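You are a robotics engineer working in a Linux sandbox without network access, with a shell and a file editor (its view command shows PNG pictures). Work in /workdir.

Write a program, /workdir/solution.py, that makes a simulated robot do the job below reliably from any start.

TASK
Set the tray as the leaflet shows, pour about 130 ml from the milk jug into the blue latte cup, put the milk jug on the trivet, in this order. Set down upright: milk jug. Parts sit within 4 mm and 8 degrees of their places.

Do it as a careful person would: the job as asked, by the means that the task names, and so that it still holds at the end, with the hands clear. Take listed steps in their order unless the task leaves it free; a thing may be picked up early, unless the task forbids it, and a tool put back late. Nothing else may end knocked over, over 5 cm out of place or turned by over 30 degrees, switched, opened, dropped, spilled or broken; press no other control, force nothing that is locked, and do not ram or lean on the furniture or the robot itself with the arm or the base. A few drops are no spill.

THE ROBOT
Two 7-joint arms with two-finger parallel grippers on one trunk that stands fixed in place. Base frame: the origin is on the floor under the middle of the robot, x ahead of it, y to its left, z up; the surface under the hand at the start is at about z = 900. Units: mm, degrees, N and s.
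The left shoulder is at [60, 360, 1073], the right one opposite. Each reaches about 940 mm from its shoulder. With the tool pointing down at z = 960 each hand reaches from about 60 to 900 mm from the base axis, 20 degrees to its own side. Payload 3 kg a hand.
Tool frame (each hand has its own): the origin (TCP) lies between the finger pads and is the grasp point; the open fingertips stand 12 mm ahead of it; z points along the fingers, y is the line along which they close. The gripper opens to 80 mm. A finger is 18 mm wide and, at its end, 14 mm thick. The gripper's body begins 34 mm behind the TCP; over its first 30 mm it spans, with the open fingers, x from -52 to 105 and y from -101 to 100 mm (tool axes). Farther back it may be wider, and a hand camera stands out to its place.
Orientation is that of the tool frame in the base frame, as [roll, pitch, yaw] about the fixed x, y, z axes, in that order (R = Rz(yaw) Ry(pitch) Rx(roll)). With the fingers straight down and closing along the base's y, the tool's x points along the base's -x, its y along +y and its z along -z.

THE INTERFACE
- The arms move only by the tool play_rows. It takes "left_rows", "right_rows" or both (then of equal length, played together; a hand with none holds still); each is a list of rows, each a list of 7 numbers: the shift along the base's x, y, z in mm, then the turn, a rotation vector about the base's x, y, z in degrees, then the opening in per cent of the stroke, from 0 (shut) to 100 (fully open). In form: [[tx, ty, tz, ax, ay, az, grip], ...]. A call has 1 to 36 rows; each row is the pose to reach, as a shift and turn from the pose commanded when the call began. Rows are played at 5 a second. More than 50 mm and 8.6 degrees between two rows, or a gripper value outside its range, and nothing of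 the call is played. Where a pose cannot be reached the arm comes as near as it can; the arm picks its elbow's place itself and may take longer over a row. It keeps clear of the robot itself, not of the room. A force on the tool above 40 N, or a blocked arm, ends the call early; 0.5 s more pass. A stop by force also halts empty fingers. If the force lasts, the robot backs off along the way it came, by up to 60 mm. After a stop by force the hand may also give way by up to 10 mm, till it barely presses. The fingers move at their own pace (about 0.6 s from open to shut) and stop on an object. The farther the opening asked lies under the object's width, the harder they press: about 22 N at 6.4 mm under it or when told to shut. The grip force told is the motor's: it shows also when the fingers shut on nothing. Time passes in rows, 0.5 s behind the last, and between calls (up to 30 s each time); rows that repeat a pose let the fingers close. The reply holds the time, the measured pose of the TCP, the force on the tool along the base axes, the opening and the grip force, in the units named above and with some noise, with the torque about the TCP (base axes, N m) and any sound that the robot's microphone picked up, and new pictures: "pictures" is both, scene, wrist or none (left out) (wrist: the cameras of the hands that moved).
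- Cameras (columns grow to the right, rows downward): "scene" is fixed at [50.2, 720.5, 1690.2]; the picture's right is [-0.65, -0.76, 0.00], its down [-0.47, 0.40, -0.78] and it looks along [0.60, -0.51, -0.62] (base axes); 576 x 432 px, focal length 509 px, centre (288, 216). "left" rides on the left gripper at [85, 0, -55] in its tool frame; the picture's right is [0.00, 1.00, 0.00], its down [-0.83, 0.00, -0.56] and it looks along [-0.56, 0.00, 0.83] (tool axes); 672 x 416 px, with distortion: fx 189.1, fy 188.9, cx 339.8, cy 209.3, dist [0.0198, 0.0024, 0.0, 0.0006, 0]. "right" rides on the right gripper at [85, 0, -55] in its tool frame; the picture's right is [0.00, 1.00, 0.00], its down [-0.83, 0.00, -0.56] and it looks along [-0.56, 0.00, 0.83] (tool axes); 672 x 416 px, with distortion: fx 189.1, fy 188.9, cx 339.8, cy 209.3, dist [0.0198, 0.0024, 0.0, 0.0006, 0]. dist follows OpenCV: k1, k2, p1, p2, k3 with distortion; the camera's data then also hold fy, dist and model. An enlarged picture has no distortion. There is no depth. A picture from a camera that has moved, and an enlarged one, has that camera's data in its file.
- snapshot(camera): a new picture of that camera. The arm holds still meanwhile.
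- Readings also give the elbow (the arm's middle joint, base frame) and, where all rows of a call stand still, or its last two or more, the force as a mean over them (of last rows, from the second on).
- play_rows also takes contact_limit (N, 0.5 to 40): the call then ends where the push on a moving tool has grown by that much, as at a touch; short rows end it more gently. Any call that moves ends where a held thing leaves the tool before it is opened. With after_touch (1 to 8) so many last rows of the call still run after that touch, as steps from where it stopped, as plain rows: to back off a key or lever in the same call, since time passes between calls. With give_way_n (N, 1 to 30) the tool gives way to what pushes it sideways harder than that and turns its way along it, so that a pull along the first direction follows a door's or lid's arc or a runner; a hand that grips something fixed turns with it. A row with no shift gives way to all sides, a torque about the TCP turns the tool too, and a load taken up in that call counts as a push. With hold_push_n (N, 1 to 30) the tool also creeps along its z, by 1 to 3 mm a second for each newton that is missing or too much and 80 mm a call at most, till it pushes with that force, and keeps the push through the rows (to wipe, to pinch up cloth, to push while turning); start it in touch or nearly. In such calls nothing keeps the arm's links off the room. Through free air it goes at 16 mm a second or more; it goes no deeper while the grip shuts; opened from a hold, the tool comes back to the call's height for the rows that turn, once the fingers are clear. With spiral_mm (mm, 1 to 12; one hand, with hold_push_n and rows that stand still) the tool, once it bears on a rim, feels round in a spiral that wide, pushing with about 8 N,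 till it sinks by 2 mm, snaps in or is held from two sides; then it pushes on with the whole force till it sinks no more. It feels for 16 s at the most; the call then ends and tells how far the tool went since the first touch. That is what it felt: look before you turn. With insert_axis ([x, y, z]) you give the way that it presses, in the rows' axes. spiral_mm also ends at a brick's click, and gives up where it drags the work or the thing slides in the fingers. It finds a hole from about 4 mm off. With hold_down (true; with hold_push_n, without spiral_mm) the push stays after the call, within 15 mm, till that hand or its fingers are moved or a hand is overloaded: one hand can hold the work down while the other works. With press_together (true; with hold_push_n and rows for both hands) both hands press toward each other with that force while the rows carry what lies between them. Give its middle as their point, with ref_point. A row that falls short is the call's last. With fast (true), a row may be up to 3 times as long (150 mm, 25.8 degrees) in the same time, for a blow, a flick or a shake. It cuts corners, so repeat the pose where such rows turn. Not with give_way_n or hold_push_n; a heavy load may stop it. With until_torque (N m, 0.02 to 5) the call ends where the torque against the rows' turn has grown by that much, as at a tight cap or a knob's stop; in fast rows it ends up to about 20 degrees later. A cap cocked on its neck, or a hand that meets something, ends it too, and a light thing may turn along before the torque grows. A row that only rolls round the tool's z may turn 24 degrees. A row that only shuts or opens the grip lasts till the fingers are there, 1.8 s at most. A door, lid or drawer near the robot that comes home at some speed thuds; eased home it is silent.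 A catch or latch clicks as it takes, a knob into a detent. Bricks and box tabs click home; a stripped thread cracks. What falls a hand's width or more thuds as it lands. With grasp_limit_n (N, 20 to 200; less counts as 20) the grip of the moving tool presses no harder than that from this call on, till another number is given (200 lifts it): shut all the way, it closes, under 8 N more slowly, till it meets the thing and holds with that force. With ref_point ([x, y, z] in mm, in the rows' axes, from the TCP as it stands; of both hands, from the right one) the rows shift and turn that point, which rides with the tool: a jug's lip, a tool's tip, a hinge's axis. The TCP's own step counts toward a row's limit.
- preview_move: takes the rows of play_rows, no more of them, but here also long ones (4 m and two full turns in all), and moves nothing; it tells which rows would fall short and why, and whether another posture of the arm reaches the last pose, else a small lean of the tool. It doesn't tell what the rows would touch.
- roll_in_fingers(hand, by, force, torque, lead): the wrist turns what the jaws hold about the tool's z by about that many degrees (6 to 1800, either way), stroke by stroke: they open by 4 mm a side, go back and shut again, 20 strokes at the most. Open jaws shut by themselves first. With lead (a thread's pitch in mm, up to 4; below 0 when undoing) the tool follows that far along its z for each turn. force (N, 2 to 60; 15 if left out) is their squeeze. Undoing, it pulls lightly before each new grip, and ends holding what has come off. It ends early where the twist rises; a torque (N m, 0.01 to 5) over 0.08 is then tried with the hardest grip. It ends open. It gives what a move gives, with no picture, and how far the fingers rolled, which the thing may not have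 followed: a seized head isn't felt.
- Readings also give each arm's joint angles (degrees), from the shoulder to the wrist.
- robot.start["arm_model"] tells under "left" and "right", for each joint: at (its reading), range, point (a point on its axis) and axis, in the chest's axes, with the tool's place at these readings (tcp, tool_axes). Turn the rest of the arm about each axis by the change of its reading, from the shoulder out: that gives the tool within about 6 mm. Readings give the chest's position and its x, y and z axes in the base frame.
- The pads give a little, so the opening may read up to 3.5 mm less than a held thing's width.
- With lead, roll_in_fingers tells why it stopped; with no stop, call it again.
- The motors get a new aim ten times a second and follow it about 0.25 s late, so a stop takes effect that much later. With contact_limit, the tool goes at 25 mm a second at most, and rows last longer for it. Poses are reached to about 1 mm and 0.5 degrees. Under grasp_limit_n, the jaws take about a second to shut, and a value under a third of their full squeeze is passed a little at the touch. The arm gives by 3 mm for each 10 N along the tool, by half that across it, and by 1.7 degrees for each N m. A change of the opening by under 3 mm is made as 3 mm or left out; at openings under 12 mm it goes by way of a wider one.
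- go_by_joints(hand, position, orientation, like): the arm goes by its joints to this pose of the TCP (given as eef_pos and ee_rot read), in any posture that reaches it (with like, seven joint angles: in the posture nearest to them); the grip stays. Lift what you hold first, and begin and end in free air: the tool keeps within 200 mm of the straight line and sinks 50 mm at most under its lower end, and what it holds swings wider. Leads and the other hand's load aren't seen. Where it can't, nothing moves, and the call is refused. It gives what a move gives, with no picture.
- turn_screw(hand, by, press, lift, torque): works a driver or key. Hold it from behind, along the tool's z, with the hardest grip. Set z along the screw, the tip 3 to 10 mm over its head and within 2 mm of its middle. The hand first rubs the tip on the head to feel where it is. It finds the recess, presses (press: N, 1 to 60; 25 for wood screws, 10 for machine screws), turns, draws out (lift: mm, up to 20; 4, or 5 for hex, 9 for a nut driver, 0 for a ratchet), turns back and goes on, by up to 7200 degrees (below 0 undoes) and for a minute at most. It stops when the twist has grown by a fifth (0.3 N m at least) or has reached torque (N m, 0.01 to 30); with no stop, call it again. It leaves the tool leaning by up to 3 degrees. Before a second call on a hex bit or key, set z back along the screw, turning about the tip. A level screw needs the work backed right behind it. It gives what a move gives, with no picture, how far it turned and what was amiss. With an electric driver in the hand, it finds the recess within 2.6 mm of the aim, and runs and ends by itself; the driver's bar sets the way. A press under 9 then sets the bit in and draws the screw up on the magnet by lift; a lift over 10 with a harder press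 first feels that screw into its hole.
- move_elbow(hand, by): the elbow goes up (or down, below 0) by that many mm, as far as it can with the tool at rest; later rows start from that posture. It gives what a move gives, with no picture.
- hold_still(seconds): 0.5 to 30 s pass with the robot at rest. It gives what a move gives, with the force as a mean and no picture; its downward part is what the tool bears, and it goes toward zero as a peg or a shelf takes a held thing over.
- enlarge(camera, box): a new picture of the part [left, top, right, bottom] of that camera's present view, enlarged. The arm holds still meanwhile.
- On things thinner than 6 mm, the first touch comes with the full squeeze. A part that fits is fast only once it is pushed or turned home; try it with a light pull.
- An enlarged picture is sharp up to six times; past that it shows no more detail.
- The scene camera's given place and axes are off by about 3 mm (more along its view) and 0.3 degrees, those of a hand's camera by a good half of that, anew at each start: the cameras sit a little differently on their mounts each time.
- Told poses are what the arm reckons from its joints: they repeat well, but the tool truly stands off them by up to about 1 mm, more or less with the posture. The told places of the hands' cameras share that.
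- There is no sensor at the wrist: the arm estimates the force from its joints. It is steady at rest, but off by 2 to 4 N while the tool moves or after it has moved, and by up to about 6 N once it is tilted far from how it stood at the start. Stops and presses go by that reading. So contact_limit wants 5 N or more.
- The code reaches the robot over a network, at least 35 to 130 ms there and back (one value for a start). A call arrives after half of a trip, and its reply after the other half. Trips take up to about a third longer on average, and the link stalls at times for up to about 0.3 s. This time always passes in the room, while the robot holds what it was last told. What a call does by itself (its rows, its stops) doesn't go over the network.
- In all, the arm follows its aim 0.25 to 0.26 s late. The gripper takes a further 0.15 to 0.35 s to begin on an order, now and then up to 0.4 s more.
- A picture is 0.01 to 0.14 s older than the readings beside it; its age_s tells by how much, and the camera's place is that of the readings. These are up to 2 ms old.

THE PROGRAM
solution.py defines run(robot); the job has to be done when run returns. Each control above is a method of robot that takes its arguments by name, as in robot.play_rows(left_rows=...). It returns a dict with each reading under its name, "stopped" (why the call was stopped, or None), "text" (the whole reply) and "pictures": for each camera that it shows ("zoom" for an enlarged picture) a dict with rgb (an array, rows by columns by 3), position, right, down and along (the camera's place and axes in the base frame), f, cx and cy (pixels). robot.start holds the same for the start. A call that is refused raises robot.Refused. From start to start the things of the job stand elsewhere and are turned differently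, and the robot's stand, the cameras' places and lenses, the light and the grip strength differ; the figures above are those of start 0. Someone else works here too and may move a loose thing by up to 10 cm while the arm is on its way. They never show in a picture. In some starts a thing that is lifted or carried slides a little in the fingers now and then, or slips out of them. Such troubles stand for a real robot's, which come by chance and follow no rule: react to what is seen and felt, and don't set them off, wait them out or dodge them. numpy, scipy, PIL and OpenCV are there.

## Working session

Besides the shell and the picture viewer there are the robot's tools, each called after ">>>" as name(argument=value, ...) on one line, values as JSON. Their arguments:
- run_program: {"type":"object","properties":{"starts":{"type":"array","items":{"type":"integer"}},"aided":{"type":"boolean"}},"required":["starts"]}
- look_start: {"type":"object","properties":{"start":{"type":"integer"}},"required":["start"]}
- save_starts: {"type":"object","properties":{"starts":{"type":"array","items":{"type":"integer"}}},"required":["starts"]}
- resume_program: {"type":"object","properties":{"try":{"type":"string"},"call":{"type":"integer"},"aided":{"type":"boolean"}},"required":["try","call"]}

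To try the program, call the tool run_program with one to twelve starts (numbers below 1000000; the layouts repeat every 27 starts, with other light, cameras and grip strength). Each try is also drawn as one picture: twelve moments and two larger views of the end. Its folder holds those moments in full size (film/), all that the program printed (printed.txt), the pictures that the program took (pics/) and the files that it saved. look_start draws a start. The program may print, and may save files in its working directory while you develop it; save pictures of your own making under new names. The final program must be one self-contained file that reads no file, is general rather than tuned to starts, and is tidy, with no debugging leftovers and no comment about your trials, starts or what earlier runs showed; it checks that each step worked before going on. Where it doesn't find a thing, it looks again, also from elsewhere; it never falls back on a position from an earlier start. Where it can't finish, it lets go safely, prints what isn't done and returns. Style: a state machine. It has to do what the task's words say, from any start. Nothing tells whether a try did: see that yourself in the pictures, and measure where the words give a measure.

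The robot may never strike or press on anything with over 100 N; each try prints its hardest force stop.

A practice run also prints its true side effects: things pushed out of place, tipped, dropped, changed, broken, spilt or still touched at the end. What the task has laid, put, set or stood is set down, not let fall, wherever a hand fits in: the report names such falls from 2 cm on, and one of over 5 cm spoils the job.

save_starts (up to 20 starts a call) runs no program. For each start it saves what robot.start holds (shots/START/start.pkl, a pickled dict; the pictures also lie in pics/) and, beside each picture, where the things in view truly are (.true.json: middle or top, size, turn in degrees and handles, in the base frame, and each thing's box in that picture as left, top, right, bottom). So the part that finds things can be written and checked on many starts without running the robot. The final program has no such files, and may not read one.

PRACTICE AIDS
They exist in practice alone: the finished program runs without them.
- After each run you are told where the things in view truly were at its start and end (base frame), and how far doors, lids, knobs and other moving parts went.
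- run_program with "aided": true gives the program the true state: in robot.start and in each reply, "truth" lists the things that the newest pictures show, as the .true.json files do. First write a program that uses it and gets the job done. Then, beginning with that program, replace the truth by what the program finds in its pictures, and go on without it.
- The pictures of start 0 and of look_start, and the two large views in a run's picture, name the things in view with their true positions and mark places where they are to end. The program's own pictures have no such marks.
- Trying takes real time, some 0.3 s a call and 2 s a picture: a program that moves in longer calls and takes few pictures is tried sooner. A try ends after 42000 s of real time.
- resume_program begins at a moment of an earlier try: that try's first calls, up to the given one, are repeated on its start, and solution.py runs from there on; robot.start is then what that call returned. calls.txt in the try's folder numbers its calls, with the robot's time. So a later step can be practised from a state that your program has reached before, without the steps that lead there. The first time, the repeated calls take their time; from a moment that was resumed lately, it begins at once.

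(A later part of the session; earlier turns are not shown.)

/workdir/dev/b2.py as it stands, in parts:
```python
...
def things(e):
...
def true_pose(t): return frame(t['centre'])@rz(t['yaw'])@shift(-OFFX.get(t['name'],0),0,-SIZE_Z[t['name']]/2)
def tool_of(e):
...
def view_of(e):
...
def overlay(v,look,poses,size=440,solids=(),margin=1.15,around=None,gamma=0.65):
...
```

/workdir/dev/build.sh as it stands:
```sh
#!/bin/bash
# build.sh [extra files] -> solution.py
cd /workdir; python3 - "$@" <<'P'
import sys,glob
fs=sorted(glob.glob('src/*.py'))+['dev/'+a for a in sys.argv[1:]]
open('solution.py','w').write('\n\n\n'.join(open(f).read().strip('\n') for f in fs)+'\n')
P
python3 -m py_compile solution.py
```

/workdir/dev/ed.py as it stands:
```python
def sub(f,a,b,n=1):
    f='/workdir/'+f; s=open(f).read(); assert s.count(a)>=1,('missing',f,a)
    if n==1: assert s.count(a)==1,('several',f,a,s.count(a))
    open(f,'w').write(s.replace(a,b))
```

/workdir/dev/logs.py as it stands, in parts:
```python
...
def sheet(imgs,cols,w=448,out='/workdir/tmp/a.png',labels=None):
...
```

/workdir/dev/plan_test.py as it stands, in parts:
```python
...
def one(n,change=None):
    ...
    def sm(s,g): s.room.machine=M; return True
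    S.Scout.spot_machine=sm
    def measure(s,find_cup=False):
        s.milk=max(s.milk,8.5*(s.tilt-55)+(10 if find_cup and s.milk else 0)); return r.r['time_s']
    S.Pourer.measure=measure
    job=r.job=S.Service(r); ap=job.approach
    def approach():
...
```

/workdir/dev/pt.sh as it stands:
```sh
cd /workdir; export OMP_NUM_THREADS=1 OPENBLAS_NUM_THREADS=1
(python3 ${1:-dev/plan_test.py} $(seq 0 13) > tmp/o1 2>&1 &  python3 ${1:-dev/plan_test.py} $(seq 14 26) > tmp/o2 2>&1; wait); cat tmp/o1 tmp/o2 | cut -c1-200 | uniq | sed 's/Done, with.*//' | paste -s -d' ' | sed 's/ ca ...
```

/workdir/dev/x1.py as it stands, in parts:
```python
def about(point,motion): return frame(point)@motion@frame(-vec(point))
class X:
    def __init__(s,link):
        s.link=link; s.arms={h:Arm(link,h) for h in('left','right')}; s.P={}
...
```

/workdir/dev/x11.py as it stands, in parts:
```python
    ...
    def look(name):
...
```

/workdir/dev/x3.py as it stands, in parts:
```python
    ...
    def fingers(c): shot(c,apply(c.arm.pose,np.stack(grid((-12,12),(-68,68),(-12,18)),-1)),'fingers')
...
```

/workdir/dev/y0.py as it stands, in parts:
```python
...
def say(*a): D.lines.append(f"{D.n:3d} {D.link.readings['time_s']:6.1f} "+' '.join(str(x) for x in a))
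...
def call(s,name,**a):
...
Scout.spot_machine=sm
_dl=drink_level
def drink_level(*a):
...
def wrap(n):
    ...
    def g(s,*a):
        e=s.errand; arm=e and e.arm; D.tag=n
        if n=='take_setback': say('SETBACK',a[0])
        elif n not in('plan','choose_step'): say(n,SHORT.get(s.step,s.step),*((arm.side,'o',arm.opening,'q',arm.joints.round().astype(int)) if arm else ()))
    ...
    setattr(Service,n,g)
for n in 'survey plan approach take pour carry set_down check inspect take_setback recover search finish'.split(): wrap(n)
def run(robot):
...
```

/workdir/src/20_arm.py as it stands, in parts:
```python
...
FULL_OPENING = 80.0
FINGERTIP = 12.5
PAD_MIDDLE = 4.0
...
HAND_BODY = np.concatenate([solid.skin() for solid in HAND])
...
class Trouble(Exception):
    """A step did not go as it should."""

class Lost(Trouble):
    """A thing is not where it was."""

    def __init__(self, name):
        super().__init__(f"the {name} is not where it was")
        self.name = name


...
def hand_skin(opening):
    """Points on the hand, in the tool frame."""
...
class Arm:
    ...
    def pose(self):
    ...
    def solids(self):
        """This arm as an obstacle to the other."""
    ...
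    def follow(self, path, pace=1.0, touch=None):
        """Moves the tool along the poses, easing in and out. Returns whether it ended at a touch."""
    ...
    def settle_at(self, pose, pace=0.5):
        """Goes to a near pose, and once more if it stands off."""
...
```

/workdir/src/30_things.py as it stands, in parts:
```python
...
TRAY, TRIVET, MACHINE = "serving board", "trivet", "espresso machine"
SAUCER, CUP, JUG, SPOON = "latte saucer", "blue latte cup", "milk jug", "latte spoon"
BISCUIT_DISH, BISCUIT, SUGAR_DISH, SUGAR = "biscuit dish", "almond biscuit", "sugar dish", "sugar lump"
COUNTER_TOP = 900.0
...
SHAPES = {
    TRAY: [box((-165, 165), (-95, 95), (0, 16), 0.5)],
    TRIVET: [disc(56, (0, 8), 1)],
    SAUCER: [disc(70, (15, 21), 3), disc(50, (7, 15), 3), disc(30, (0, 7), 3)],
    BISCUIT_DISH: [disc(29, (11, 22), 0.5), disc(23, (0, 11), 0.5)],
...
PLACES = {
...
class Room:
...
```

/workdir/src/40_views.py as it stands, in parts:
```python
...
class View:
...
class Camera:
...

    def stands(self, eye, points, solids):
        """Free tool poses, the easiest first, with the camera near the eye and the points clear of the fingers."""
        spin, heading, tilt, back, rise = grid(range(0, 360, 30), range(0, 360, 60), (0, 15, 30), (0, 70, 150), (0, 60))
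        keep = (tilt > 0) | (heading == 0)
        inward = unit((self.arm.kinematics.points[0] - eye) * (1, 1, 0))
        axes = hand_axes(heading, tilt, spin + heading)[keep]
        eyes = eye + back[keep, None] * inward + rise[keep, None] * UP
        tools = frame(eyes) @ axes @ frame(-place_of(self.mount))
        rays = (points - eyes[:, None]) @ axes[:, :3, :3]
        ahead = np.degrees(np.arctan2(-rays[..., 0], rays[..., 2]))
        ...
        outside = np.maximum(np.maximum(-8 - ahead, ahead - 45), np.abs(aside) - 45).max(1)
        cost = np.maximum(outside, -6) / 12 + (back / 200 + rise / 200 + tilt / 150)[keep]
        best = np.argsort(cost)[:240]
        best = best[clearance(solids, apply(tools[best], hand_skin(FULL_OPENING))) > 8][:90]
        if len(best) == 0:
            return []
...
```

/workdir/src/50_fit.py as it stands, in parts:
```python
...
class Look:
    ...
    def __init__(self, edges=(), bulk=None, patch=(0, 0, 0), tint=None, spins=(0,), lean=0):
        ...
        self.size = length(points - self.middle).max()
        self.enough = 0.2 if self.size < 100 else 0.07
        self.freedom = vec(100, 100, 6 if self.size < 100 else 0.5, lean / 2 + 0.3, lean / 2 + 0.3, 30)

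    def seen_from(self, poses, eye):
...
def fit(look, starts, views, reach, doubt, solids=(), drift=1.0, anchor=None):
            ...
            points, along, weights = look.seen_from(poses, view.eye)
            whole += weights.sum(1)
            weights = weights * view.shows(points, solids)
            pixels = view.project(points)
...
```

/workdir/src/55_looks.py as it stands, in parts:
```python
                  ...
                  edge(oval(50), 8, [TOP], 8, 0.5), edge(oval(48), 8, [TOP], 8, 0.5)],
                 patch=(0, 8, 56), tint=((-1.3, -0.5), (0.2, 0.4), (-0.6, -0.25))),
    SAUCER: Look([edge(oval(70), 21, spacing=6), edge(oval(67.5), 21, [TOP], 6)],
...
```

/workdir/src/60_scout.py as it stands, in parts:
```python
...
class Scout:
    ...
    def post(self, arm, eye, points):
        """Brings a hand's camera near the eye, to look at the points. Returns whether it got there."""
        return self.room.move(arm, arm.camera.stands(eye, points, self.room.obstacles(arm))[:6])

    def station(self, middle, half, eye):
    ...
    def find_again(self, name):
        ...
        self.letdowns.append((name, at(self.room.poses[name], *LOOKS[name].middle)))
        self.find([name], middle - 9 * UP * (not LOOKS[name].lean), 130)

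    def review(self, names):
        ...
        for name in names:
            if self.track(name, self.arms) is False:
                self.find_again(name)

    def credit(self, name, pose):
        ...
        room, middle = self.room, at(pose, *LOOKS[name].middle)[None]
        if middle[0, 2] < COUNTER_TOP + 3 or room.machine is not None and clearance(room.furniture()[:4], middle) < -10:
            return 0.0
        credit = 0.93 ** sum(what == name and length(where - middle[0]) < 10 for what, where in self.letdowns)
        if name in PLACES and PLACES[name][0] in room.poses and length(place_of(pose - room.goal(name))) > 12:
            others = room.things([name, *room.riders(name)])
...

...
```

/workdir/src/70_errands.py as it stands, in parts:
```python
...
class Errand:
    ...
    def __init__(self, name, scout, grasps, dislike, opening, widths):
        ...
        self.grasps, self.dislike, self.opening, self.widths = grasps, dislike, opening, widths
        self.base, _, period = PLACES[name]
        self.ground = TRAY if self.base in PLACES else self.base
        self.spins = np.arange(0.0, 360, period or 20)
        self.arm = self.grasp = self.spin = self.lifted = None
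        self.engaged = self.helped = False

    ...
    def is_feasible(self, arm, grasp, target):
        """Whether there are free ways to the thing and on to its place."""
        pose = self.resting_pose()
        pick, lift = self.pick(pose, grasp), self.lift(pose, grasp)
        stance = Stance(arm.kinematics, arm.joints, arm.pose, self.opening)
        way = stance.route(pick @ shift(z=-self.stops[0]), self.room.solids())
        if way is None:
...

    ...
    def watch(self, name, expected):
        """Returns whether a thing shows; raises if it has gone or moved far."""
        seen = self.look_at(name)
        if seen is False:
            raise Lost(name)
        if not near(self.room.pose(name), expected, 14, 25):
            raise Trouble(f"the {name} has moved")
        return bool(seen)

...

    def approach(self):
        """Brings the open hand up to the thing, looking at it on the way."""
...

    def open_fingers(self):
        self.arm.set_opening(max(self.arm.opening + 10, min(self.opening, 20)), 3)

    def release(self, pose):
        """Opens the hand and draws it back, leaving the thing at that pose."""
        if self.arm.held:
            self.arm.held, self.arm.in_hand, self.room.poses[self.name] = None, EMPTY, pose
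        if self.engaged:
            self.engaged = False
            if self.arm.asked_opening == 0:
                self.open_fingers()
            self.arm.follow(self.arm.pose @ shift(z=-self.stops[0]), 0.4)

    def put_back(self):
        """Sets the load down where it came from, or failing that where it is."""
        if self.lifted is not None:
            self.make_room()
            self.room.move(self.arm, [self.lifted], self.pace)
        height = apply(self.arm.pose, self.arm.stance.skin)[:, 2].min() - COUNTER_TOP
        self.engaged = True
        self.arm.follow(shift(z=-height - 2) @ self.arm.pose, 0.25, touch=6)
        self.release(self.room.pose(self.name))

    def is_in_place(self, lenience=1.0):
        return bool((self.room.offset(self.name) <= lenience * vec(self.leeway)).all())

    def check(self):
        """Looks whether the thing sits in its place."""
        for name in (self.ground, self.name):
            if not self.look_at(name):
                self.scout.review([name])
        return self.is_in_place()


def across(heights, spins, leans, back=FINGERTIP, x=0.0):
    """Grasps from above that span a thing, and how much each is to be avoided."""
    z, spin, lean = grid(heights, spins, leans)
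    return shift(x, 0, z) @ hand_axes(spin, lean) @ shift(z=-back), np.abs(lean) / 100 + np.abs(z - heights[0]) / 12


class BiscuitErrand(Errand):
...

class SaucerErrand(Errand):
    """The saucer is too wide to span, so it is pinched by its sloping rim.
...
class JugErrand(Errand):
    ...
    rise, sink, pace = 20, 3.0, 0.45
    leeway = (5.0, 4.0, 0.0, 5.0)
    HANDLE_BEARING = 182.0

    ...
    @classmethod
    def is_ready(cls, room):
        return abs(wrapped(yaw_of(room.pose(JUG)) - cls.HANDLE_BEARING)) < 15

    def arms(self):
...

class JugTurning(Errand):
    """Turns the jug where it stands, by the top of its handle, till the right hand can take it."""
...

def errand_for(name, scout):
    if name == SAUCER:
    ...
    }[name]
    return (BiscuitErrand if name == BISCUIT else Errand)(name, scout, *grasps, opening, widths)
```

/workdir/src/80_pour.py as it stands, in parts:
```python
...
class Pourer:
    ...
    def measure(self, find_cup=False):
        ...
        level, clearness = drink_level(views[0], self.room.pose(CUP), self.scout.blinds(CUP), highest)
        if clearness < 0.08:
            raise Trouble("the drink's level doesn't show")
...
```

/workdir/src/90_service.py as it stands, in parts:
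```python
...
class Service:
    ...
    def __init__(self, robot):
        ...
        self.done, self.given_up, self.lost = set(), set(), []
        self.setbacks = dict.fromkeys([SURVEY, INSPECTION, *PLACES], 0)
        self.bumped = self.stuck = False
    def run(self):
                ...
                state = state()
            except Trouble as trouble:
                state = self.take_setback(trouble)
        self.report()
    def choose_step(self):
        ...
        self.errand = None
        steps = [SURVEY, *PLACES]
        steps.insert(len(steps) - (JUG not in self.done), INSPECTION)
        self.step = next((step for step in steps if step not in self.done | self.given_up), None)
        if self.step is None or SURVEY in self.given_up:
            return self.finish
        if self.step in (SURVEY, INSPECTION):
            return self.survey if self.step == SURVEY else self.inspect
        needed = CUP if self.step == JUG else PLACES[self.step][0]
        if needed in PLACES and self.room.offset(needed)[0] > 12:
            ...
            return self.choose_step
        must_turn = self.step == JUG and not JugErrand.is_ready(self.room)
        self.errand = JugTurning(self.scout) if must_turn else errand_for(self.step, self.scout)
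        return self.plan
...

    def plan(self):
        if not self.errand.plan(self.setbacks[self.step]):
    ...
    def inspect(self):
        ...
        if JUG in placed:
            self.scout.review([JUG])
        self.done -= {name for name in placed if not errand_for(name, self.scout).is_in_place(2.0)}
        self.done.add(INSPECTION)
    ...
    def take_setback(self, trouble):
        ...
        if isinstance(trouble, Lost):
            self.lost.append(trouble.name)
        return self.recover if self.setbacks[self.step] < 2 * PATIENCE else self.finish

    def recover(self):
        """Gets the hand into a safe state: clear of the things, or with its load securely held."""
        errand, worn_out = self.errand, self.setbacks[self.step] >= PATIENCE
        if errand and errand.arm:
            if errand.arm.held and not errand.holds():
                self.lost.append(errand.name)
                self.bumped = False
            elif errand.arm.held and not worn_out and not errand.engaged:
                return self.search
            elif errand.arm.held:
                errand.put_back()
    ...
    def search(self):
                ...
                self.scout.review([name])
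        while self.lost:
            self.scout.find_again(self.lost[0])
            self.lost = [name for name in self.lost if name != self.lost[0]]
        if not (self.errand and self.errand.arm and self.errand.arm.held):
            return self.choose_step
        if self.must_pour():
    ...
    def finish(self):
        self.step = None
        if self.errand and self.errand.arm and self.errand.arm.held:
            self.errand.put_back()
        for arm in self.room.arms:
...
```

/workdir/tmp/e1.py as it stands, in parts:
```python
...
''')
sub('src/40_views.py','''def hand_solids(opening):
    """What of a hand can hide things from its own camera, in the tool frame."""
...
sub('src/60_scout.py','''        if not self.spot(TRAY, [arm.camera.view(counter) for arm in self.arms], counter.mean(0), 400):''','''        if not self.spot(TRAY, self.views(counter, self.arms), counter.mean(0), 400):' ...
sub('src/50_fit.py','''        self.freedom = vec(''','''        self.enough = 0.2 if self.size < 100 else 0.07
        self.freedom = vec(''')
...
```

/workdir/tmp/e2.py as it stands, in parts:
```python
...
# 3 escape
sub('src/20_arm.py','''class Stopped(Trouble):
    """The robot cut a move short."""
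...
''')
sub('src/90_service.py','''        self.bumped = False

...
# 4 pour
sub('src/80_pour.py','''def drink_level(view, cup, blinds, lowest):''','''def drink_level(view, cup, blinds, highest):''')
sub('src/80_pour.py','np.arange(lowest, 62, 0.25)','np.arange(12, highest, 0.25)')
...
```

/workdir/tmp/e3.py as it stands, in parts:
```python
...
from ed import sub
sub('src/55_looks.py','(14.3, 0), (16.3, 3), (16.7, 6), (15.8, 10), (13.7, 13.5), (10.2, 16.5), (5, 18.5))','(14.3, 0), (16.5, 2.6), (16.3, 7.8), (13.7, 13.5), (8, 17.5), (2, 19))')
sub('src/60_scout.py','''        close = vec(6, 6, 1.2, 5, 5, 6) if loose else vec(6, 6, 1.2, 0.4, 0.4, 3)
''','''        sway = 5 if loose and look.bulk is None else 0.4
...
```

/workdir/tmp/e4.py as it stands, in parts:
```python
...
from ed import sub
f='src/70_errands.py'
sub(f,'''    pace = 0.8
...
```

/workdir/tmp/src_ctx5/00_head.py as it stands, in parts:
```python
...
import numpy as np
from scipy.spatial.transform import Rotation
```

View /workdir/tmp/a.png

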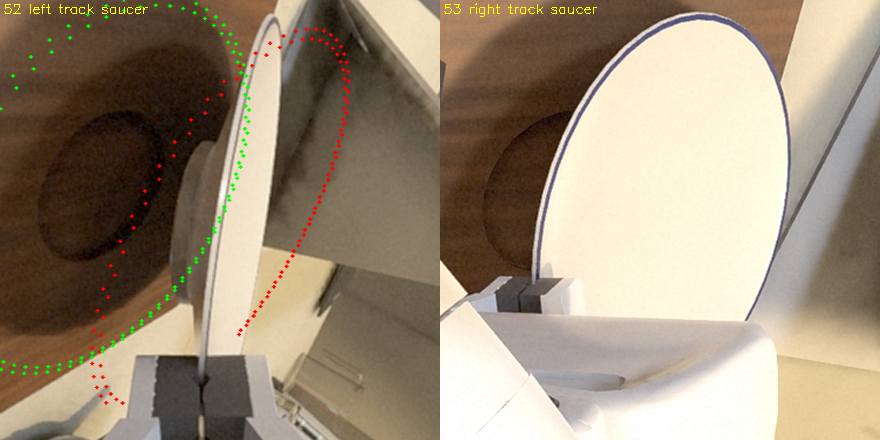

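```bash
cd /workdir && export OMP_NUM_THREADS=1; python3 - <<'P'
import sys; sys.path.insert(0,'dev')
from b2 import *
L=load('018_start5'); ims=[]
a,b=L[48]['beliefs'][SAUCER],L[50]['beliefs'][SAUCER]
for i in (48,49): ims.append(overlay(view_of(L[i]),LOOKS[SAUCER],[a,b],size=560))
print(at(a,z=10.5),tilt_of(a),at(b,z=10.5),tilt_of(b),things(L[49])[SAUCER])
tool=tool_of(L[48])
for P in (a,b): print(place_of(inverse(P)@tool))
sheet(ims,2,w=560)
P
```

```text
[599.98 344.91 966.22] 22.549858992120033 [601.55 339.15 956.54] 34.53157718617241 {'name': 'latte saucer', 'centre': [600.0, 348.0, 964.0], 'size': [140.0, 140.0, 21.0], 'yaw': 168.0, 'tilt': 23, 'foot_top_z': [918.0, 1009.0]}
[ -0.28 -70.37  21.97]
[ -1.1  -71.8   18.45]
```

View /workdir/tmp/a.png

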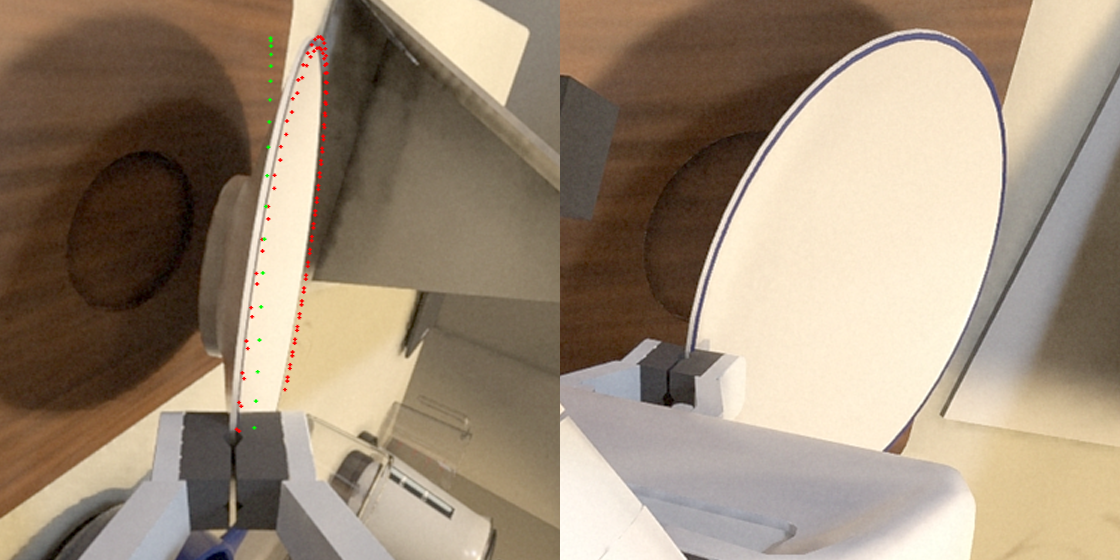

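```bash
cd /workdir && export OMP_NUM_THREADS=1; python3 - <<'P'
import sys; sys.path.insert(0,'dev')
from b2 import *
L=load('018_start5'); e=L[49]; v=view_of(e); a=L[48]['beliefs'][SAUCER]
p=LOOKS[SAUCER].seen_from(a[None],v.eye)[0][0]
print('eye',v.eye,'tool',e['state']['left_eef_pos'],'elbow',e['state']['left_elbow'])
for i,s in enumerate(v.blinds): 
    b=s.blocks(v.eye,p).mean()
    if b: print(i,s.is_round,place_of(s.pose),s.half,b,s.gap(v.eye[None]))
P
python3 - <<'P'
import pickle
S=pickle.load(open('/workdir/shots/0/start.pkl','rb'))['arm_model']; S5=pickle.load(open('/workdir/shots/5/start.pkl','rb'))
print(S['left']['point']); print(S5['arm_model']['left']['point'], S5['chest position'])
P
```

```text
eye [ 418.11   88.23 1391.66] tool [610.3, 285.2, 1003.8] elbow [231.1, 277.1, 1338.0]
5 False [ 616.41  250.67 1032.  ] [ 20. 101.  11.] 0.3194444444444444 [386.32]
6 False [ 621.71  220.74 1056.43] [ 30. 101.  28.] 0.2986111111111111 [336.79]
11 False [ 616.41  250.67 1032.  ] [ 25. 101.  11.] 0.3472222222222222 [383.69]
12 False [610.49 283.83 995.29] [10.    8.    9.25] 0.027777777777777776 [466.82]
14 False [ 608.95  293.1  1006.98] [10.    8.    9.25] 0.05555555555555555 [460.6]
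15 False [ 611.56  278.58 1026.54] [12.  14.  14.5] 0.13194444444444445 [432.19]
18 True [ 426.3   205.47 1248.18] [ 66.    66.   226.34] 1.0 [117.42]
[[60.0, 360.0, 0.0], [60.0, 360.0, 0.0], [-14.0, 373.1, 306.9], [61.7, 346.6, 326.3], [403.1, 224.9, 477.4], [403.1, 224.9, 477.4], [486.3, 196.1, 370.5]]
[[60.0, 360.0, 0.0], [60.0, 360.0, 0.0], [-115.6, 365.1, 262.7], [-47.2, 360.7, 308.5], [314.4, 338.9, 460.4], [314.4, 338.9, 460.4], [402.3, 333.9, 353.4]] [-0.1, -0.1, 1073.2]
```

```bash
cd /workdir && cp -r src src_ctx6 && python3 - <<'P'
import sys; sys.path.insert(0,'dev')
from ed import sub
# --- fit: an edge-on pose must not win by showing few edges
sub('src/50_fit.py','''            whole += weights.sum(1)
''','''            whole += np.maximum(weights.sum(1), look.least_weight)
''')
sub('src/50_fit.py','''        self.enough = 0.2 if self.size < 100 else 0.07
''','''        self.enough = 0.2 if self.size < 100 else 0.07
        self.least_weight = 0.55 * self.edges[:, -1].sum() if edges else 0.0
''')
# --- stands: keep out from behind the other arm
sub('src/40_views.py','''    def stands(self, eye, points, solids):
        """Free tool poses, the easiest first, with the camera near the eye and the points clear of the fingers."""
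        spin, heading, tilt, back, rise = grid(range(0, 360, 30), range(0, 360, 60), (0, 15, 30), (0, 70, 150), (0, 60))
        keep = (tilt > 0) | (heading == 0)
        inward = unit((self.arm.kinematics.points[0] - eye) * (1, 1, 0))
        axes = hand_axes(heading, tilt, spin + heading)[keep]
        eyes = eye + back[keep, None] * inward + rise[keep, None] * UP
        tools = frame(eyes) @ axes @ frame(-place_of(self.mount))
''','''    def eyes(self, eye, points, solids, blinds):
        """The best free places for the camera near the eye, and their costs: their distance and what is hidden."""
        inward = unit((self.arm.kinematics.points[0] - eye) * (1, 1, 0))
        back, aside, rise = grid((0, 70, 150, 230), (0, -100, 100), (0, 60, -110))
        eyes = eye + np.outer(back, inward) + np.outer(aside, np.cross(UP, inward)) + np.outer(rise, UP)
        core = points.mean(0) + np.stack(grid((-50, 0, 50), (-50, 0, 50), (20,)), -1)
        hidden = vec([np.any([solid.blocks(each, core) for solid in blinds], 0).mean() for each in eyes])
        costs = (back + 1.5 * np.abs(aside) + np.abs(rise) * np.where(rise < 0, 1.5, 1)) / 200 + 3 * hidden
        best = cheapest(np.where(clearance(solids, eyes[:, None]) > 30, costs, np.inf), 10)
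        return eyes[best], costs[best]

    def stands(self, eye, points, solids, blinds):
        """Free tool poses, the easiest first, with the camera near the eye and the points clear of the fingers."""
        eyes, costs = self.eyes(eye, points, solids, blinds)
        choices = np.array(grid(range(len(eyes)), range(0, 360, 30), range(0, 360, 60), (0, 15, 30)), int)
        which, spin, heading, tilt = choices[:, (choices[3] > 0) | (choices[2] == 0)]
        axes, eyes = hand_axes(heading, tilt, spin + heading), eyes[which]
        tools = frame(eyes) @ axes @ frame(-place_of(self.mount))
''')
sub('src/40_views.py','''        cost = np.maximum(outside, -6) / 12 + (back / 200 + rise / 200 + tilt / 150)[keep]
        best = np.argsort(cost)[:240]
        best = best[clearance(solids, apply(tools[best], hand_skin(FULL_OPENING))) > 8][:90]
''','''        cost = costs[which] + np.maximum(outside, -6) / 12 + tilt / 150
        best = np.argsort(cost)[:360]
        best = best[clearance(solids, apply(tools[best], hand_skin(FULL_OPENING))) > 8][:120]
''')
sub('src/60_scout.py','''        return self.room.move(arm, arm.camera.stands(eye, points, self.room.obstacles(arm))[:6])
''','''        other = self.room.other(arm)
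        stands = arm.camera.stands(eye, points, self.room.obstacles(arm), other.blinds() if other.held else [])
        return self.room.move(arm, stands[:6])
''')
sub('src/60_scout.py','''        self.find([name], middle - 9 * UP * (not LOOKS[name].lean), 130)
''','''        self.find([name], middle - 9 * UP * (name in (TRAY, TRIVET, CUP, JUG)), 130)

    def letdowns_at(self, name, pose):
        """How often the thing has been missed at that place."""
        middle = at(pose, *LOOKS[name].middle)
        return sum(what == name and length(where - middle) < 10 for what, where in self.letdowns)
''')
sub('src/60_scout.py','''        if middle[0, 2] < COUNTER_TOP + 3 or room.machine is not None and clearance(room.furniture()[:4], middle) < -10:
            return 0.0
        credit = 0.93 ** sum(what == name and length(where - middle[0]) < 10 for what, where in self.letdowns)
''','''        is_sunk = middle[0, 2] < COUNTER_TOP + (-3 if name == TRIVET else 3)
        if is_sunk or room.machine is not None and clearance(room.furniture()[:4], middle) < -10:
            return 0.0
        credit = 0.93 ** self.letdowns_at(name, pose)
''')
s=open('src/60_scout.py').read().rstrip('\n')
s+='''

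    def crumbs(self):
        """The bearing of dark specks on the counter that reach to the trivet's rim, or None if there are none."""
        outward = place_of(rz(np.arange(0, 360, 0.5)) @ shift(x=1))
        middle = place_of(self.room.poses[TRIVET]) * (1, 1, 0) + (COUNTER_TOP + 1.5) * UP
        points = middle + np.arange(58, 64)[:, None, None] * outward
        blinds, specks = self.room.things(), np.zeros(points.shape[:2], bool)
        for view in self.views(points[-1], self.arms):
            light = view.colours(view.project(points), 0.7).sum(-1)
            specks |= (light < 0.7 * grey_closing(light, (1, 21), mode="wrap")) & view.shows(points, blinds)
        return bearing(specks.sum(0) @ outward) if specks.sum() > 15 else None
'''
open('src/60_scout.py','w').write(s)
sub('src/00_head.py','from scipy.spatial','from scipy.ndimage import grey_closing\nfrom scipy.spatial')
sub('src/55_looks.py','tint=((-1.3, -0.5), (0.2, 0.4), (-0.6, -0.25))),','tint=((-1.3, -0.5), (0.2, 0.4), (-0.6, -0.25)), lean=3),')
sub('src/20_arm.py','''class Lost(Trouble):
    """A thing is not where it was."""

    def __init__(self, name):
        super().__init__(f"the {name} is not where it was")
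        self.name = name
''','''class Moved(Trouble):
    """A thing is not where it was."""

    def __init__(self, name):
        super().__init__(f"the {name} is not where it was")
        self.name = name


class Lost(Moved):
    """A thing has moved, and it is not known where to."""
''')
# --- errands
E='src/70_errands.py'
sub(E,'''        self.base, _, period = PLACES[name]
''','''        self.base, _, period = PLACES.get(name, (None, None, 360))
''')
sub(E,'''        self.arm = self.grasp = self.spin = self.lifted = None
''','''        self.arm = self.grasp = self.spin = self.origin = self.lifted = None
''')
sub(E,'''        """Returns whether a thing shows; raises if it has gone or moved far."""
        seen = self.look_at(name)
        if seen is False:
            raise Lost(name)
        if not near(self.room.pose(name), expected, 14, 25):
            raise Trouble(f"the {name} has moved")
''','''        """Returns whether a thing shows; raises if it has moved, unless it was missed there before and yet found."""
        seen = self.look_at(name)
        if seen is False and not self.scout.letdowns_at(name, expected):
            raise Lost(name)
        if not near(self.room.pose(name), expected, 14, 25):
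            raise Moved(name)
''')
sub(E,'''        pose = self.resting_pose()
        self.close()
        self.arm.follow(self.lift(pose, self.grasp), self.pace / 3)
''','''        self.origin = self.resting_pose()
        self.close()
        self.arm.follow(self.lift(self.origin, self.grasp), self.pace / 3)
''')
sub(E,'''    def put_back(self):
        """Sets the load down where it came from, or failing that where it is."""
        if self.lifted is not None:
            self.make_room()
            self.room.move(self.arm, [self.lifted], self.pace)
''','''    def withdraw(self):
        """Takes the load back over the place that it came from."""
        if self.lifted is not None:
            self.make_room()
            self.room.move(self.arm, [self.hover(self.origin, self.grip()), self.lifted], self.pace)

    def put_back(self):
        """Sets the load down where it came from, or failing that where it is."""
        self.withdraw()
''')
sub(E,'''        """Looks whether the thing sits in its place."""
        for name in (self.ground, self.name):
            if not self.look_at(name):
                self.scout.review([name])
        return self.is_in_place()
''','''        """Looks whether the thing sits in its place; if in doubt, once more from above."""
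        if all(self.look_at(name) for name in (self.ground, self.name)) and self.is_in_place():
            return True
        self.scout.review([self.ground, self.name])
        return self.is_in_place()
''')
sub(E,'''class SaucerErrand(Errand):''','''class SugarErrand(Errand):
    def grip(self):
        """The pads turn the lump square to themselves."""
        grasp = inverse(self.arm.in_hand)
        return rz(-wrapped(bearing(grasp[:3, 1]), 90)) @ grasp


class SaucerErrand(Errand):''')
sub(E,'''    return (BiscuitErrand if name == BISCUIT else Errand)(name, scout, *grasps, opening, widths)''',
'''    return {BISCUIT: BiscuitErrand, SUGAR: SugarErrand}.get(name, Errand)(name, scout, *grasps, opening, widths)''')
sub(E,'''    leeway = (5.0, 4.0, 0.0, 5.0)
''','''    leeway = (9.0, 5.0, 0.0, 6.0)
''')
sub(E,'''    def is_ready(cls, room):
        return abs(wrapped(yaw_of(room.pose(JUG)) - cls.HANDLE_BEARING)) < 15
''','''    def is_ready(cls, room, to_pour=True):
        return abs(wrapped(yaw_of(room.pose(JUG)) - cls.HANDLE_BEARING)) < (15 if to_pour else 40)
''')
s=open(E).read(); a=s.index('class JugTurning(Errand):'); b=s.index('def errand_for')
s=s[:a].rstrip('\n')+'''

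    def open_fingers(self):
        """The inner finger sinks, so that it doesn't drag the handle along by its top."""
        super().open_fingers()
        self.arm.follow(shift(z=-10) @ self.arm.pose, 0.25)


class Shifting(Errand):
    """Makes a thing ready for a later step, without lifting it."""

    stops = (35,)

    def lift(self, pose, grasp):
        return glide(pose, self.targets(self.spins)[0], 12) @ grasp

    def landing(self, target, grasp):
        return target @ grasp

    def hover(self, target, grasp):
        return target @ grasp

    def set_down(self):
        self.release(self.room.pose(self.name))


class JugTurning(Shifting):
    """Turns the jug where it stands, by the top of its handle, till the right hand can take it."""

    def __init__(self, scout):
        lean, roll = grid((-20, 0, 20, 40), (0, 180))
        grasps = shift(64, 0, 101) @ hand_axes(180, lean, roll) @ shift(z=-PAD_MIDDLE)
        super().__init__(JUG, scout, grasps, np.abs(lean) / 200, 40, (13, 22))
        self.spins = vec([JugErrand.HANDLE_BEARING])

    def targets(self, spins):
        return frame(place_of(self.room.pose(JUG))) @ rz(spins)

    def take(self):
        self.close()

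    def carry(self):
        self.arm.follow(self.lift(self.room.pose(JUG), self.grip()), 0.5)

    def check(self):
        return self.watch(JUG, self.room.pose(JUG)) and JugErrand.is_ready(self.room)


class TrivetSliding(Shifting):
    """On crumbs the trivet rocks and wanders. The fingertips draw it off them, far enough to shed those that it
    drags along, and part of the way back."""

    OUT, BACK, PRESS = 76.0, 32.0, 2.5

    def __init__(self, scout, crumbs):
        lean, spin, roll = grid((0, 15, 30, 45), range(0, 360, 30), (0, 180))
        grasps = shift(z=8 + 9 * np.sin(np.radians(lean))) @ hand_axes(spin, lean, roll) @ shift(z=-FINGERTIP)
        is_low = apply(grasps, HAND_BODY)[..., 2].min(1) < 20
        super().__init__(TRIVET, scout, grasps, np.where(is_low, np.inf, lean / 100), 40, (40, 40))
        turns = np.arange(-45, 46, 15)
        ways = place_of(rz(crumbs + 180 + turns) @ shift(x=1))
        ends = place_of(self.room.poses[TRIVET]) + self.OUT * ways + 8 * UP
        lack = np.maximum(60 - clearance(self.room.solids([TRIVET])[1:], ends[:, None]), 0)
        self.way = ways[np.argmin(np.abs(turns) + 2 * lack)]

    def resting_pose(self):
        return frame(place_of(self.room.poses[TRIVET]) * (1, 1, 0) + COUNTER_TOP * UP)

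    def targets(self, spins):
        return frame(self.OUT * self.way) @ self.resting_pose() @ rz(spins)

    def take(self):
        pick, self.engaged = self.free_pick(), True
        self.arm.settle_at(shift(z=10) @ pick)
        self.arm.follow(shift(z=-self.PRESS) @ pick, 0.15)

    def carry(self):
        shifts = frame(np.outer((self.OUT, self.OUT - self.BACK), self.way))
        self.arm.follow(shifts @ self.arm.pose, 0.15)
        self.room.poses[TRIVET] = shifts[-1] @ self.resting_pose()

    def check(self):
        expected = self.room.pose(TRIVET)
        self.scout.review([TRIVET])
        return near(self.room.pose(TRIVET), expected, 12, 180)


'''+s[b:]
open(E,'w').write(s)
# --- review: what stands on the trivet hides it
sub('src/60_scout.py','''            if self.track(name, self.arms) is False:
                self.find_again(name)
''','''            is_covered = name == TRIVET and self.room.riders(name)
            if self.track(name, self.arms) is False and not is_covered:
                self.find_again(name)
''')
# --- pour
sub('src/80_pour.py','if clearness < 0.08:','if clearness < (0.08 if find_cup else 0.04):')
# --- service
S='src/90_service.py'
sub(S,'''[SURVEY, INSPECTION, *PLACES], 0)''','''[SURVEY, INSPECTION, TRIVET, *PLACES], 0)''')
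sub(S,'''            except Trouble as trouble:
''','''            except (Trouble, ArithmeticError, LookupError, ValueError) as trouble:
''')
sub(S,'''        steps = [SURVEY, *PLACES]
        steps.insert(len(steps) - (JUG not in self.done), INSPECTION)
''','''        steps = [SURVEY, *[name for name in PLACES if name != JUG], TRIVET, JUG]
        steps.insert(len(steps) - (JUG not in self.done), INSPECTION)
''')
sub(S,'''        if self.step in (SURVEY, INSPECTION):
            return self.survey if self.step == SURVEY else self.inspect
''','''        if self.step not in PLACES:
            return {SURVEY: self.survey, TRIVET: self.look_for_crumbs, INSPECTION: self.inspect}[self.step]
''')
sub(S,'''not JugErrand.is_ready(self.room)
''','''not JugErrand.is_ready(self.room, not self.pourer.is_done)
''')
sub(S,'''    def plan(self):''','''    def look_for_crumbs(self):
        self.scout.review([TRIVET])
        crumbs = None if self.room.riders(TRIVET) else self.scout.crumbs()
        if crumbs is None:
            self.done.add(TRIVET)
            return self.choose_step
        self.errand = TrivetSliding(self.scout, crumbs)
        return self.plan

    def plan(self):''')
sub(S,'''            self.scout.review([JUG])
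''','''            self.scout.review([TRIVET, JUG])
''')
sub(S,'''            self.lost.append(trouble.name)
        return''','''            self.lost.append(trouble.name)
        if isinstance(trouble, Moved) and trouble.name == TRIVET:
            self.done.discard(TRIVET)
        return''')
sub(S,'''        if errand and errand.arm:
            if errand.arm.held and not errand.holds():
                self.lost.append(errand.name)
                self.bumped = False
            elif errand.arm.held and not worn_out and not errand.engaged:
                return self.search
''','''        needs_hand = self.step == JUG and TRIVET not in self.done | self.given_up
        if errand and errand.arm:
            if errand.arm.held and not errand.holds():
                self.lost.append(errand.name)
                self.bumped = False
            elif errand.arm.held and not (worn_out or needs_hand or errand.engaged):
                return self.search
''')
sub(S,'''        while self.lost:
''','''        if self.lost and self.is_loaded():
            self.errand.withdraw()
        while self.lost:
''')
sub(S,'''        if not (self.errand and self.errand.arm and self.errand.arm.held):
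''','''        if not self.is_loaded():
''')
sub(S,'''        if self.errand and self.errand.arm and self.errand.arm.held:
''','''        if self.is_loaded():
''')
sub(S,'''    def approach(self):''','''    def is_loaded(self):
        return any(arm.held for arm in self.room.arms)

    def approach(self):''')
P
bash dev/build.sh && export OMP_NUM_THREADS=1 && python3 - <<'P'
import sys; sys.path.insert(0,'dev')
from b2 import *
for s,i in ((3,45),(13,41),(18,41),(5,41)):
    L=load(f'018_start{s}'); T=things(L[i])
    room=types.SimpleNamespace(poses={TRIVET:true_pose(T[TRIVET])}); room.things=lambda:[x.placed(room.poses[TRIVET]) for x in SHAPES[TRIVET]]
    for idx in ((i-1,),(i,),(i-1,i)):
        sc=types.SimpleNamespace(room=room,arms=None,views=lambda p,a:[view_of(L[j]) for j in idx])
        import re,inspect
        src=open('src/60_scout.py').read(); src=src[src.index('    def crumbs'):].replace('return bearing(specks.sum(0) @ outward) if specks.sum() > 15 else None','return round(bearing(specks.sum(0) @ outward)),int(specks.sum())')
        exec('class X:\n'+src); print(s,idx,X.crumbs(sc),end='; ')
    print()
P
```

```text
3 (44,) (-68, 69); 3 (45,) (-64, 206); 3 (44, 45) (-65, 237); 
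13 (40,) (-118, 204); 13 (41,) (-119, 134); 13 (40, 41) (-119, 272); 
18 (40,) (-128, 108); 18 (41,) (-132, 188); 18 (40, 41) (-131, 253); 
5 (40,) (0, 0); 5 (41,) (-102, 18); 5 (40, 41) (-102, 18); 
```

```bash
cd /workdir && python3 - <<'P'
import sys; sys.path.insert(0,'dev')
from ed import sub
sub('src/60_scout.py','specks.sum() > 15','specks.sum() > 24')
sub('src/70_errands.py','''        return frame(place_of(self.room.poses[TRIVET]) * (1, 1, 0) + COUNTER_TOP * UP)
''','''        pose = upright(self.room.poses[TRIVET])
        return shift(z=COUNTER_TOP - pose[2, 3]) @ pose
''')
sub('dev/plan_test.py','''    S.Scout.spot_machine=sm
''','''    S.Scout.spot_machine=sm
    def crumbs(s):
        v=S.place_of(M)+(-34,-447,0)-S.place_of(s.room.poses[S.TRIVET]); return S.bearing(v) if S.length(v)<95 else None
    S.Scout.crumbs=crumbs
''')
sub('dev/y0.py',"for n in 'survey plan","for n in 'look_for_crumbs survey plan")
sub('dev/y0.py',"if n=='take_setback': say('SETBACK',a[0])","if n=='take_setback': say('SETBACK',a[0],'' if isinstance(a[0],Trouble) else 'BUG '+''.join(traceback.format_exception(a[0])))")
sub('dev/y0.py',"_dl=drink_level","_cr=Scout.crumbs\ndef cr(s):\n    r=_cr(s); say('  crumbs',r); return r\nScout.crumbs=cr\n_dl=drink_level")
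P
cat > dev/y3.py <<'P'
# jug only: no tray, no pour
_sv=Service.survey
def survey(s):
    r=_sv(s); s.done|={n for n in PLACES if n!=JUG}; s.pourer.milk=130; return r
Service.survey=survey
_off=Room.offset
Room.offset=lambda s,n: np.zeros(4) if n==CUP else _off(s,n)
Room.riders=(lambda f: lambda s,n: [x for x in f(s,n) if x!=CUP])(Room.riders)
def inspect(s):
    if JUG in s.done:
        for i in range(2):
            s.scout.review([TRIVET,JUG]); ok=errand_for(JUG,s.scout).is_in_place(2.0)
            if not i: s.room.arms[0].link.call('hold_still',seconds=15)
        if not ok: s.done.discard(JUG)
    s.done.add(INSPECTION); return s.choose_step
Service.inspect=inspect
P
bash dev/build.sh && bash dev/pt.sh
```

```text
0 trivet: there is no way to take the trivet trivet: there is no way to take the trivet r26 r0 r4 r0 r0 r0 r26 r0 r88 hd -20.0 strain 0.3
1 r26 r0 r0 l0 l0 l0 l26 l0 r88 hd -10.0 strain 0.3
2 r26 r0 r12 l0 l0 r0 r37 r0 r88 hd 0.0 strain 0.2
3 r26 r10 r9 r30 l0 l0 r26 r0 r0 r88 hd -5.0 strain 0.1
4 trivet: there is no way to take the trivet trivet: there is no way to take the trivet r26 r0 r0 r0 l0 l0 r26 r0 r88 hd -10.0 strain 0.7
5 trivet: there is no way to take the trivet trivet: there is no way to take the trivet l26 r12 r12 r31 l0 l0 l26 l0 r88 hd -15.0 strain 0.4
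6 trivet: there is no way to take the trivet trivet: there is no way to take the trivet r26 l0 r0 r28 r0 r0 r37 r0 r88 hd -15.0 strain 0.2
7 r26 r0 r6 r0 r0 r0 r26 r15 r0 r88 hd -20.0 strain 0.3
8 r26 r0 r0 r0 r15 r0 l26 l0 r88 hd -15.0 strain 0.2
9 r26 r0 r0 r0 r0 r0 r26 r15 r0 r88 hd -15.0 strain 0.2
10 r26 r4 r0 r36 l0 r0 l26 r30 l0 r88 hd -15.0 strain 0.4
11 r26 r0 r1 r9 r0 l0 r37 r15 r0 r88 hd -10.0 strain 0.2
12 r26 r0 r0 r0 r0 r0 l16 r30 l0 r88 hd -15.0 strain 1.0
13 r17 r9 r0 r0 l0 r0 l26 r30 r0 r88 hd -10.0 strain 0.3
14 trivet: there is no way to take the trivet trivet: there is no way to take the trivet r26 r12 r12 r5 l0 l0 l26 l0 r88 hd -10.0 strain 0.6
15 trivet: there is no way to take the trivet trivet: there is no way to take the trivet r26 r22 r12 r0 r0 r0 r26 r0 r88 hd -15.0 strain 0.2
16 trivet: there is no way to take the trivet trivet: there is no way to take the trivet l26 [r post True 255] r8 l12 l0 l12 r0 l26 l0 r88 hd -15.0 strain 0.9
17 r26 r0 l6 r0 r0 l0 l26 l0 r88 hd -15.0 strain 0.5
18 r26 r0 r0 l0 r0 l0 l37 [r post True 230] r30 r0 r88 hd -10.0 strain 0.3
19 r26 r0 r0 l0 r16 l0 r37 r0 r0 r88 hd -10.0 strain 0.2
20 trivet: there is no way to take the trivet trivet: there is no way to take the trivet r26 r0 r6 r0 r0 l0 l26 l0 r88 hd -15.0 strain 0.1
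21 l26 r0 r2 r44 r0 r0 l26 r30 r0 r88 hd -10.0 strain 0.6
22 r26 l0 r0 r0 l0 l0 r37 r0 r0 r88 hd -10.0 strain 0.3
23 trivet: there is no way to take the trivet trivet: there is no way to take the trivet r26 r0 r0 r0 r0 l0 l26 l0 r88 hd -15.0 strain 0.2
24 r26 r0 r0 r0 l0 l0 r26 r0 r88 hd -10.0 strain 0.6
25 trivet: there is no way to take the trivet trivet: there is no way to take the trivet r26 r19 r0 r0 r0 l0 l26 r0 r88 hd -10.0 strain 0.4
26 trivet: there is no way to take the trivet trivet: there is no way to take the trivet r26 r0 r0 l40 l0 l0 l37 l0 r88 hd -15.0 strain 0.3
```

```bash
cd /workdir && python3 - <<'P'
import sys; sys.path.insert(0,'dev')
from ed import sub
E='src/70_errands.py'
s=open(E).read(); a=s.index('        lean, spin, roll = grid((0, 15, 30, 45), range(0, 360, 30), (0, 180))'); b=s.index('    def resting_pose(self):\n        pose = upright(self.room.poses[TRIVET])')
s=s[:a]+'''        x, lean, spin, roll = grid((0, -34), (0, 15, 30, 42, 54), range(0, 360, 30), (0, 180))
        grasps = shift(x, 0, 8 + 9 * np.sin(np.radians(lean))) @ hand_axes(spin, lean, roll) @ shift(z=-FINGERTIP)
        is_low = apply(grasps, HAND_BODY)[..., 2].min(1) < 20
        super().__init__(TRIVET, scout, grasps, np.where(is_low, np.inf, lean / 100 - x / 200), 24, (24, 24))
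        self.crumbs, self.way = crumbs, None

    def plan(self, setbacks):
        """Tries the ways that lead from the crumbs, first those with room for the trivet and not out of reach."""
        turns = np.arange(-48, 49, 12)
        ways = place_of(rz(self.crumbs + 180 + turns) @ shift(x=1))
        ends = place_of(self.room.poses[TRIVET]) + self.OUT * ways + 8 * UP
        lack = np.maximum(60 - clearance(self.room.solids([TRIVET])[1:], ends[:, None]), 0)
        for self.way in ways[np.argsort(np.abs(turns) + 2 * lack + 30 * np.maximum(ways[:, 0], 0))[:6]]:
            if super().plan(setbacks):
                return True
        return False

'''+s[b:]
open(E,'w').write(s)
P
bash dev/build.sh; export OMP_NUM_THREADS=1 OPENBLAS_NUM_THREADS=1; (python3 dev/plan_test.py 0 4 5 6 14 > tmp/o1 2>&1 & python3 dev/plan_test.py 15 16 20 23 25 26 > tmp/o2 2>&1; wait); cat tmp/o1 tmp/o2 | uniq | cut -c1-120
```

```text
0 Done, with 124 ml of milk.
    r26 r0 r4 r0 r0 r0 r26 r30 r0 r88 hd -20.0 strain 0.4 calls 170 relax 7 t 317 cpu 17
4 Done, with 124 ml of milk.
    r26 r0 r0 r0 l0 l0 r26 r42 r0 r88 hd -10.0 strain 0.7 calls 172 relax 9 t 316 cpu 16
5 trivet: there is no way to take the trivet
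trivet: there is no way to take the trivet
Done, with 124 ml of milk.
    l26 r12 r12 r31 l0 l0 l26 l0 r88 hd -15.0 strain 0.4 calls 195 relax 19 t 411 cpu 41
6 Done, with 124 ml of milk.
    r26 l0 r0 r28 r0 r0 r37 r42 r0 r88 hd -15.0 strain 1.0 calls 170 relax 8 t 318 cpu 17
14 Done, with 124 ml of milk.
    r26 r12 r12 r5 l0 l0 l26 r42 l0 r88 hd -10.0 strain 0.7 calls 171 relax 8 t 319 cpu 17
15 Done, with 124 ml of milk.
    r26 r22 r12 r0 r0 r0 r26 r15 r0 r88 hd -15.0 strain 0.2 calls 170 relax 7 t 312 cpu 17
16 trivet: there is no way to take the trivet
trivet: there is no way to take the trivet
Done, with 124 ml of milk.
    l26 [r post True 255] r8 l12 l0 l12 r0 l26 l0 r88 hd -15.0 strain 0.9 calls 197 relax 21 t 420 cpu 43
20 Done, with 124 ml of milk.
    r26 r0 r6 r0 r0 l0 l26 r42 l0 r88 hd -15.0 strain 0.6 calls 172 relax 8 t 333 cpu 15
23 Done, with 124 ml of milk.
    r26 r0 r0 r0 r0 l0 l26 r42 l0 r88 hd -15.0 strain 0.8 calls 171 relax 8 t 320 cpu 16
25 Done, with 124 ml of milk.
    r26 r19 r0 r0 r0 l0 l26 r42 r0 r88 hd -10.0 strain 0.4 calls 171 relax 8 t 305 cpu 16
26 Done, with 124 ml of milk.
    r26 r0 r0 l40 l0 l0 l37 r30 l0 r88 hd -15.0 strain 0.7 calls 171 relax 8 t 313 cpu 16
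```

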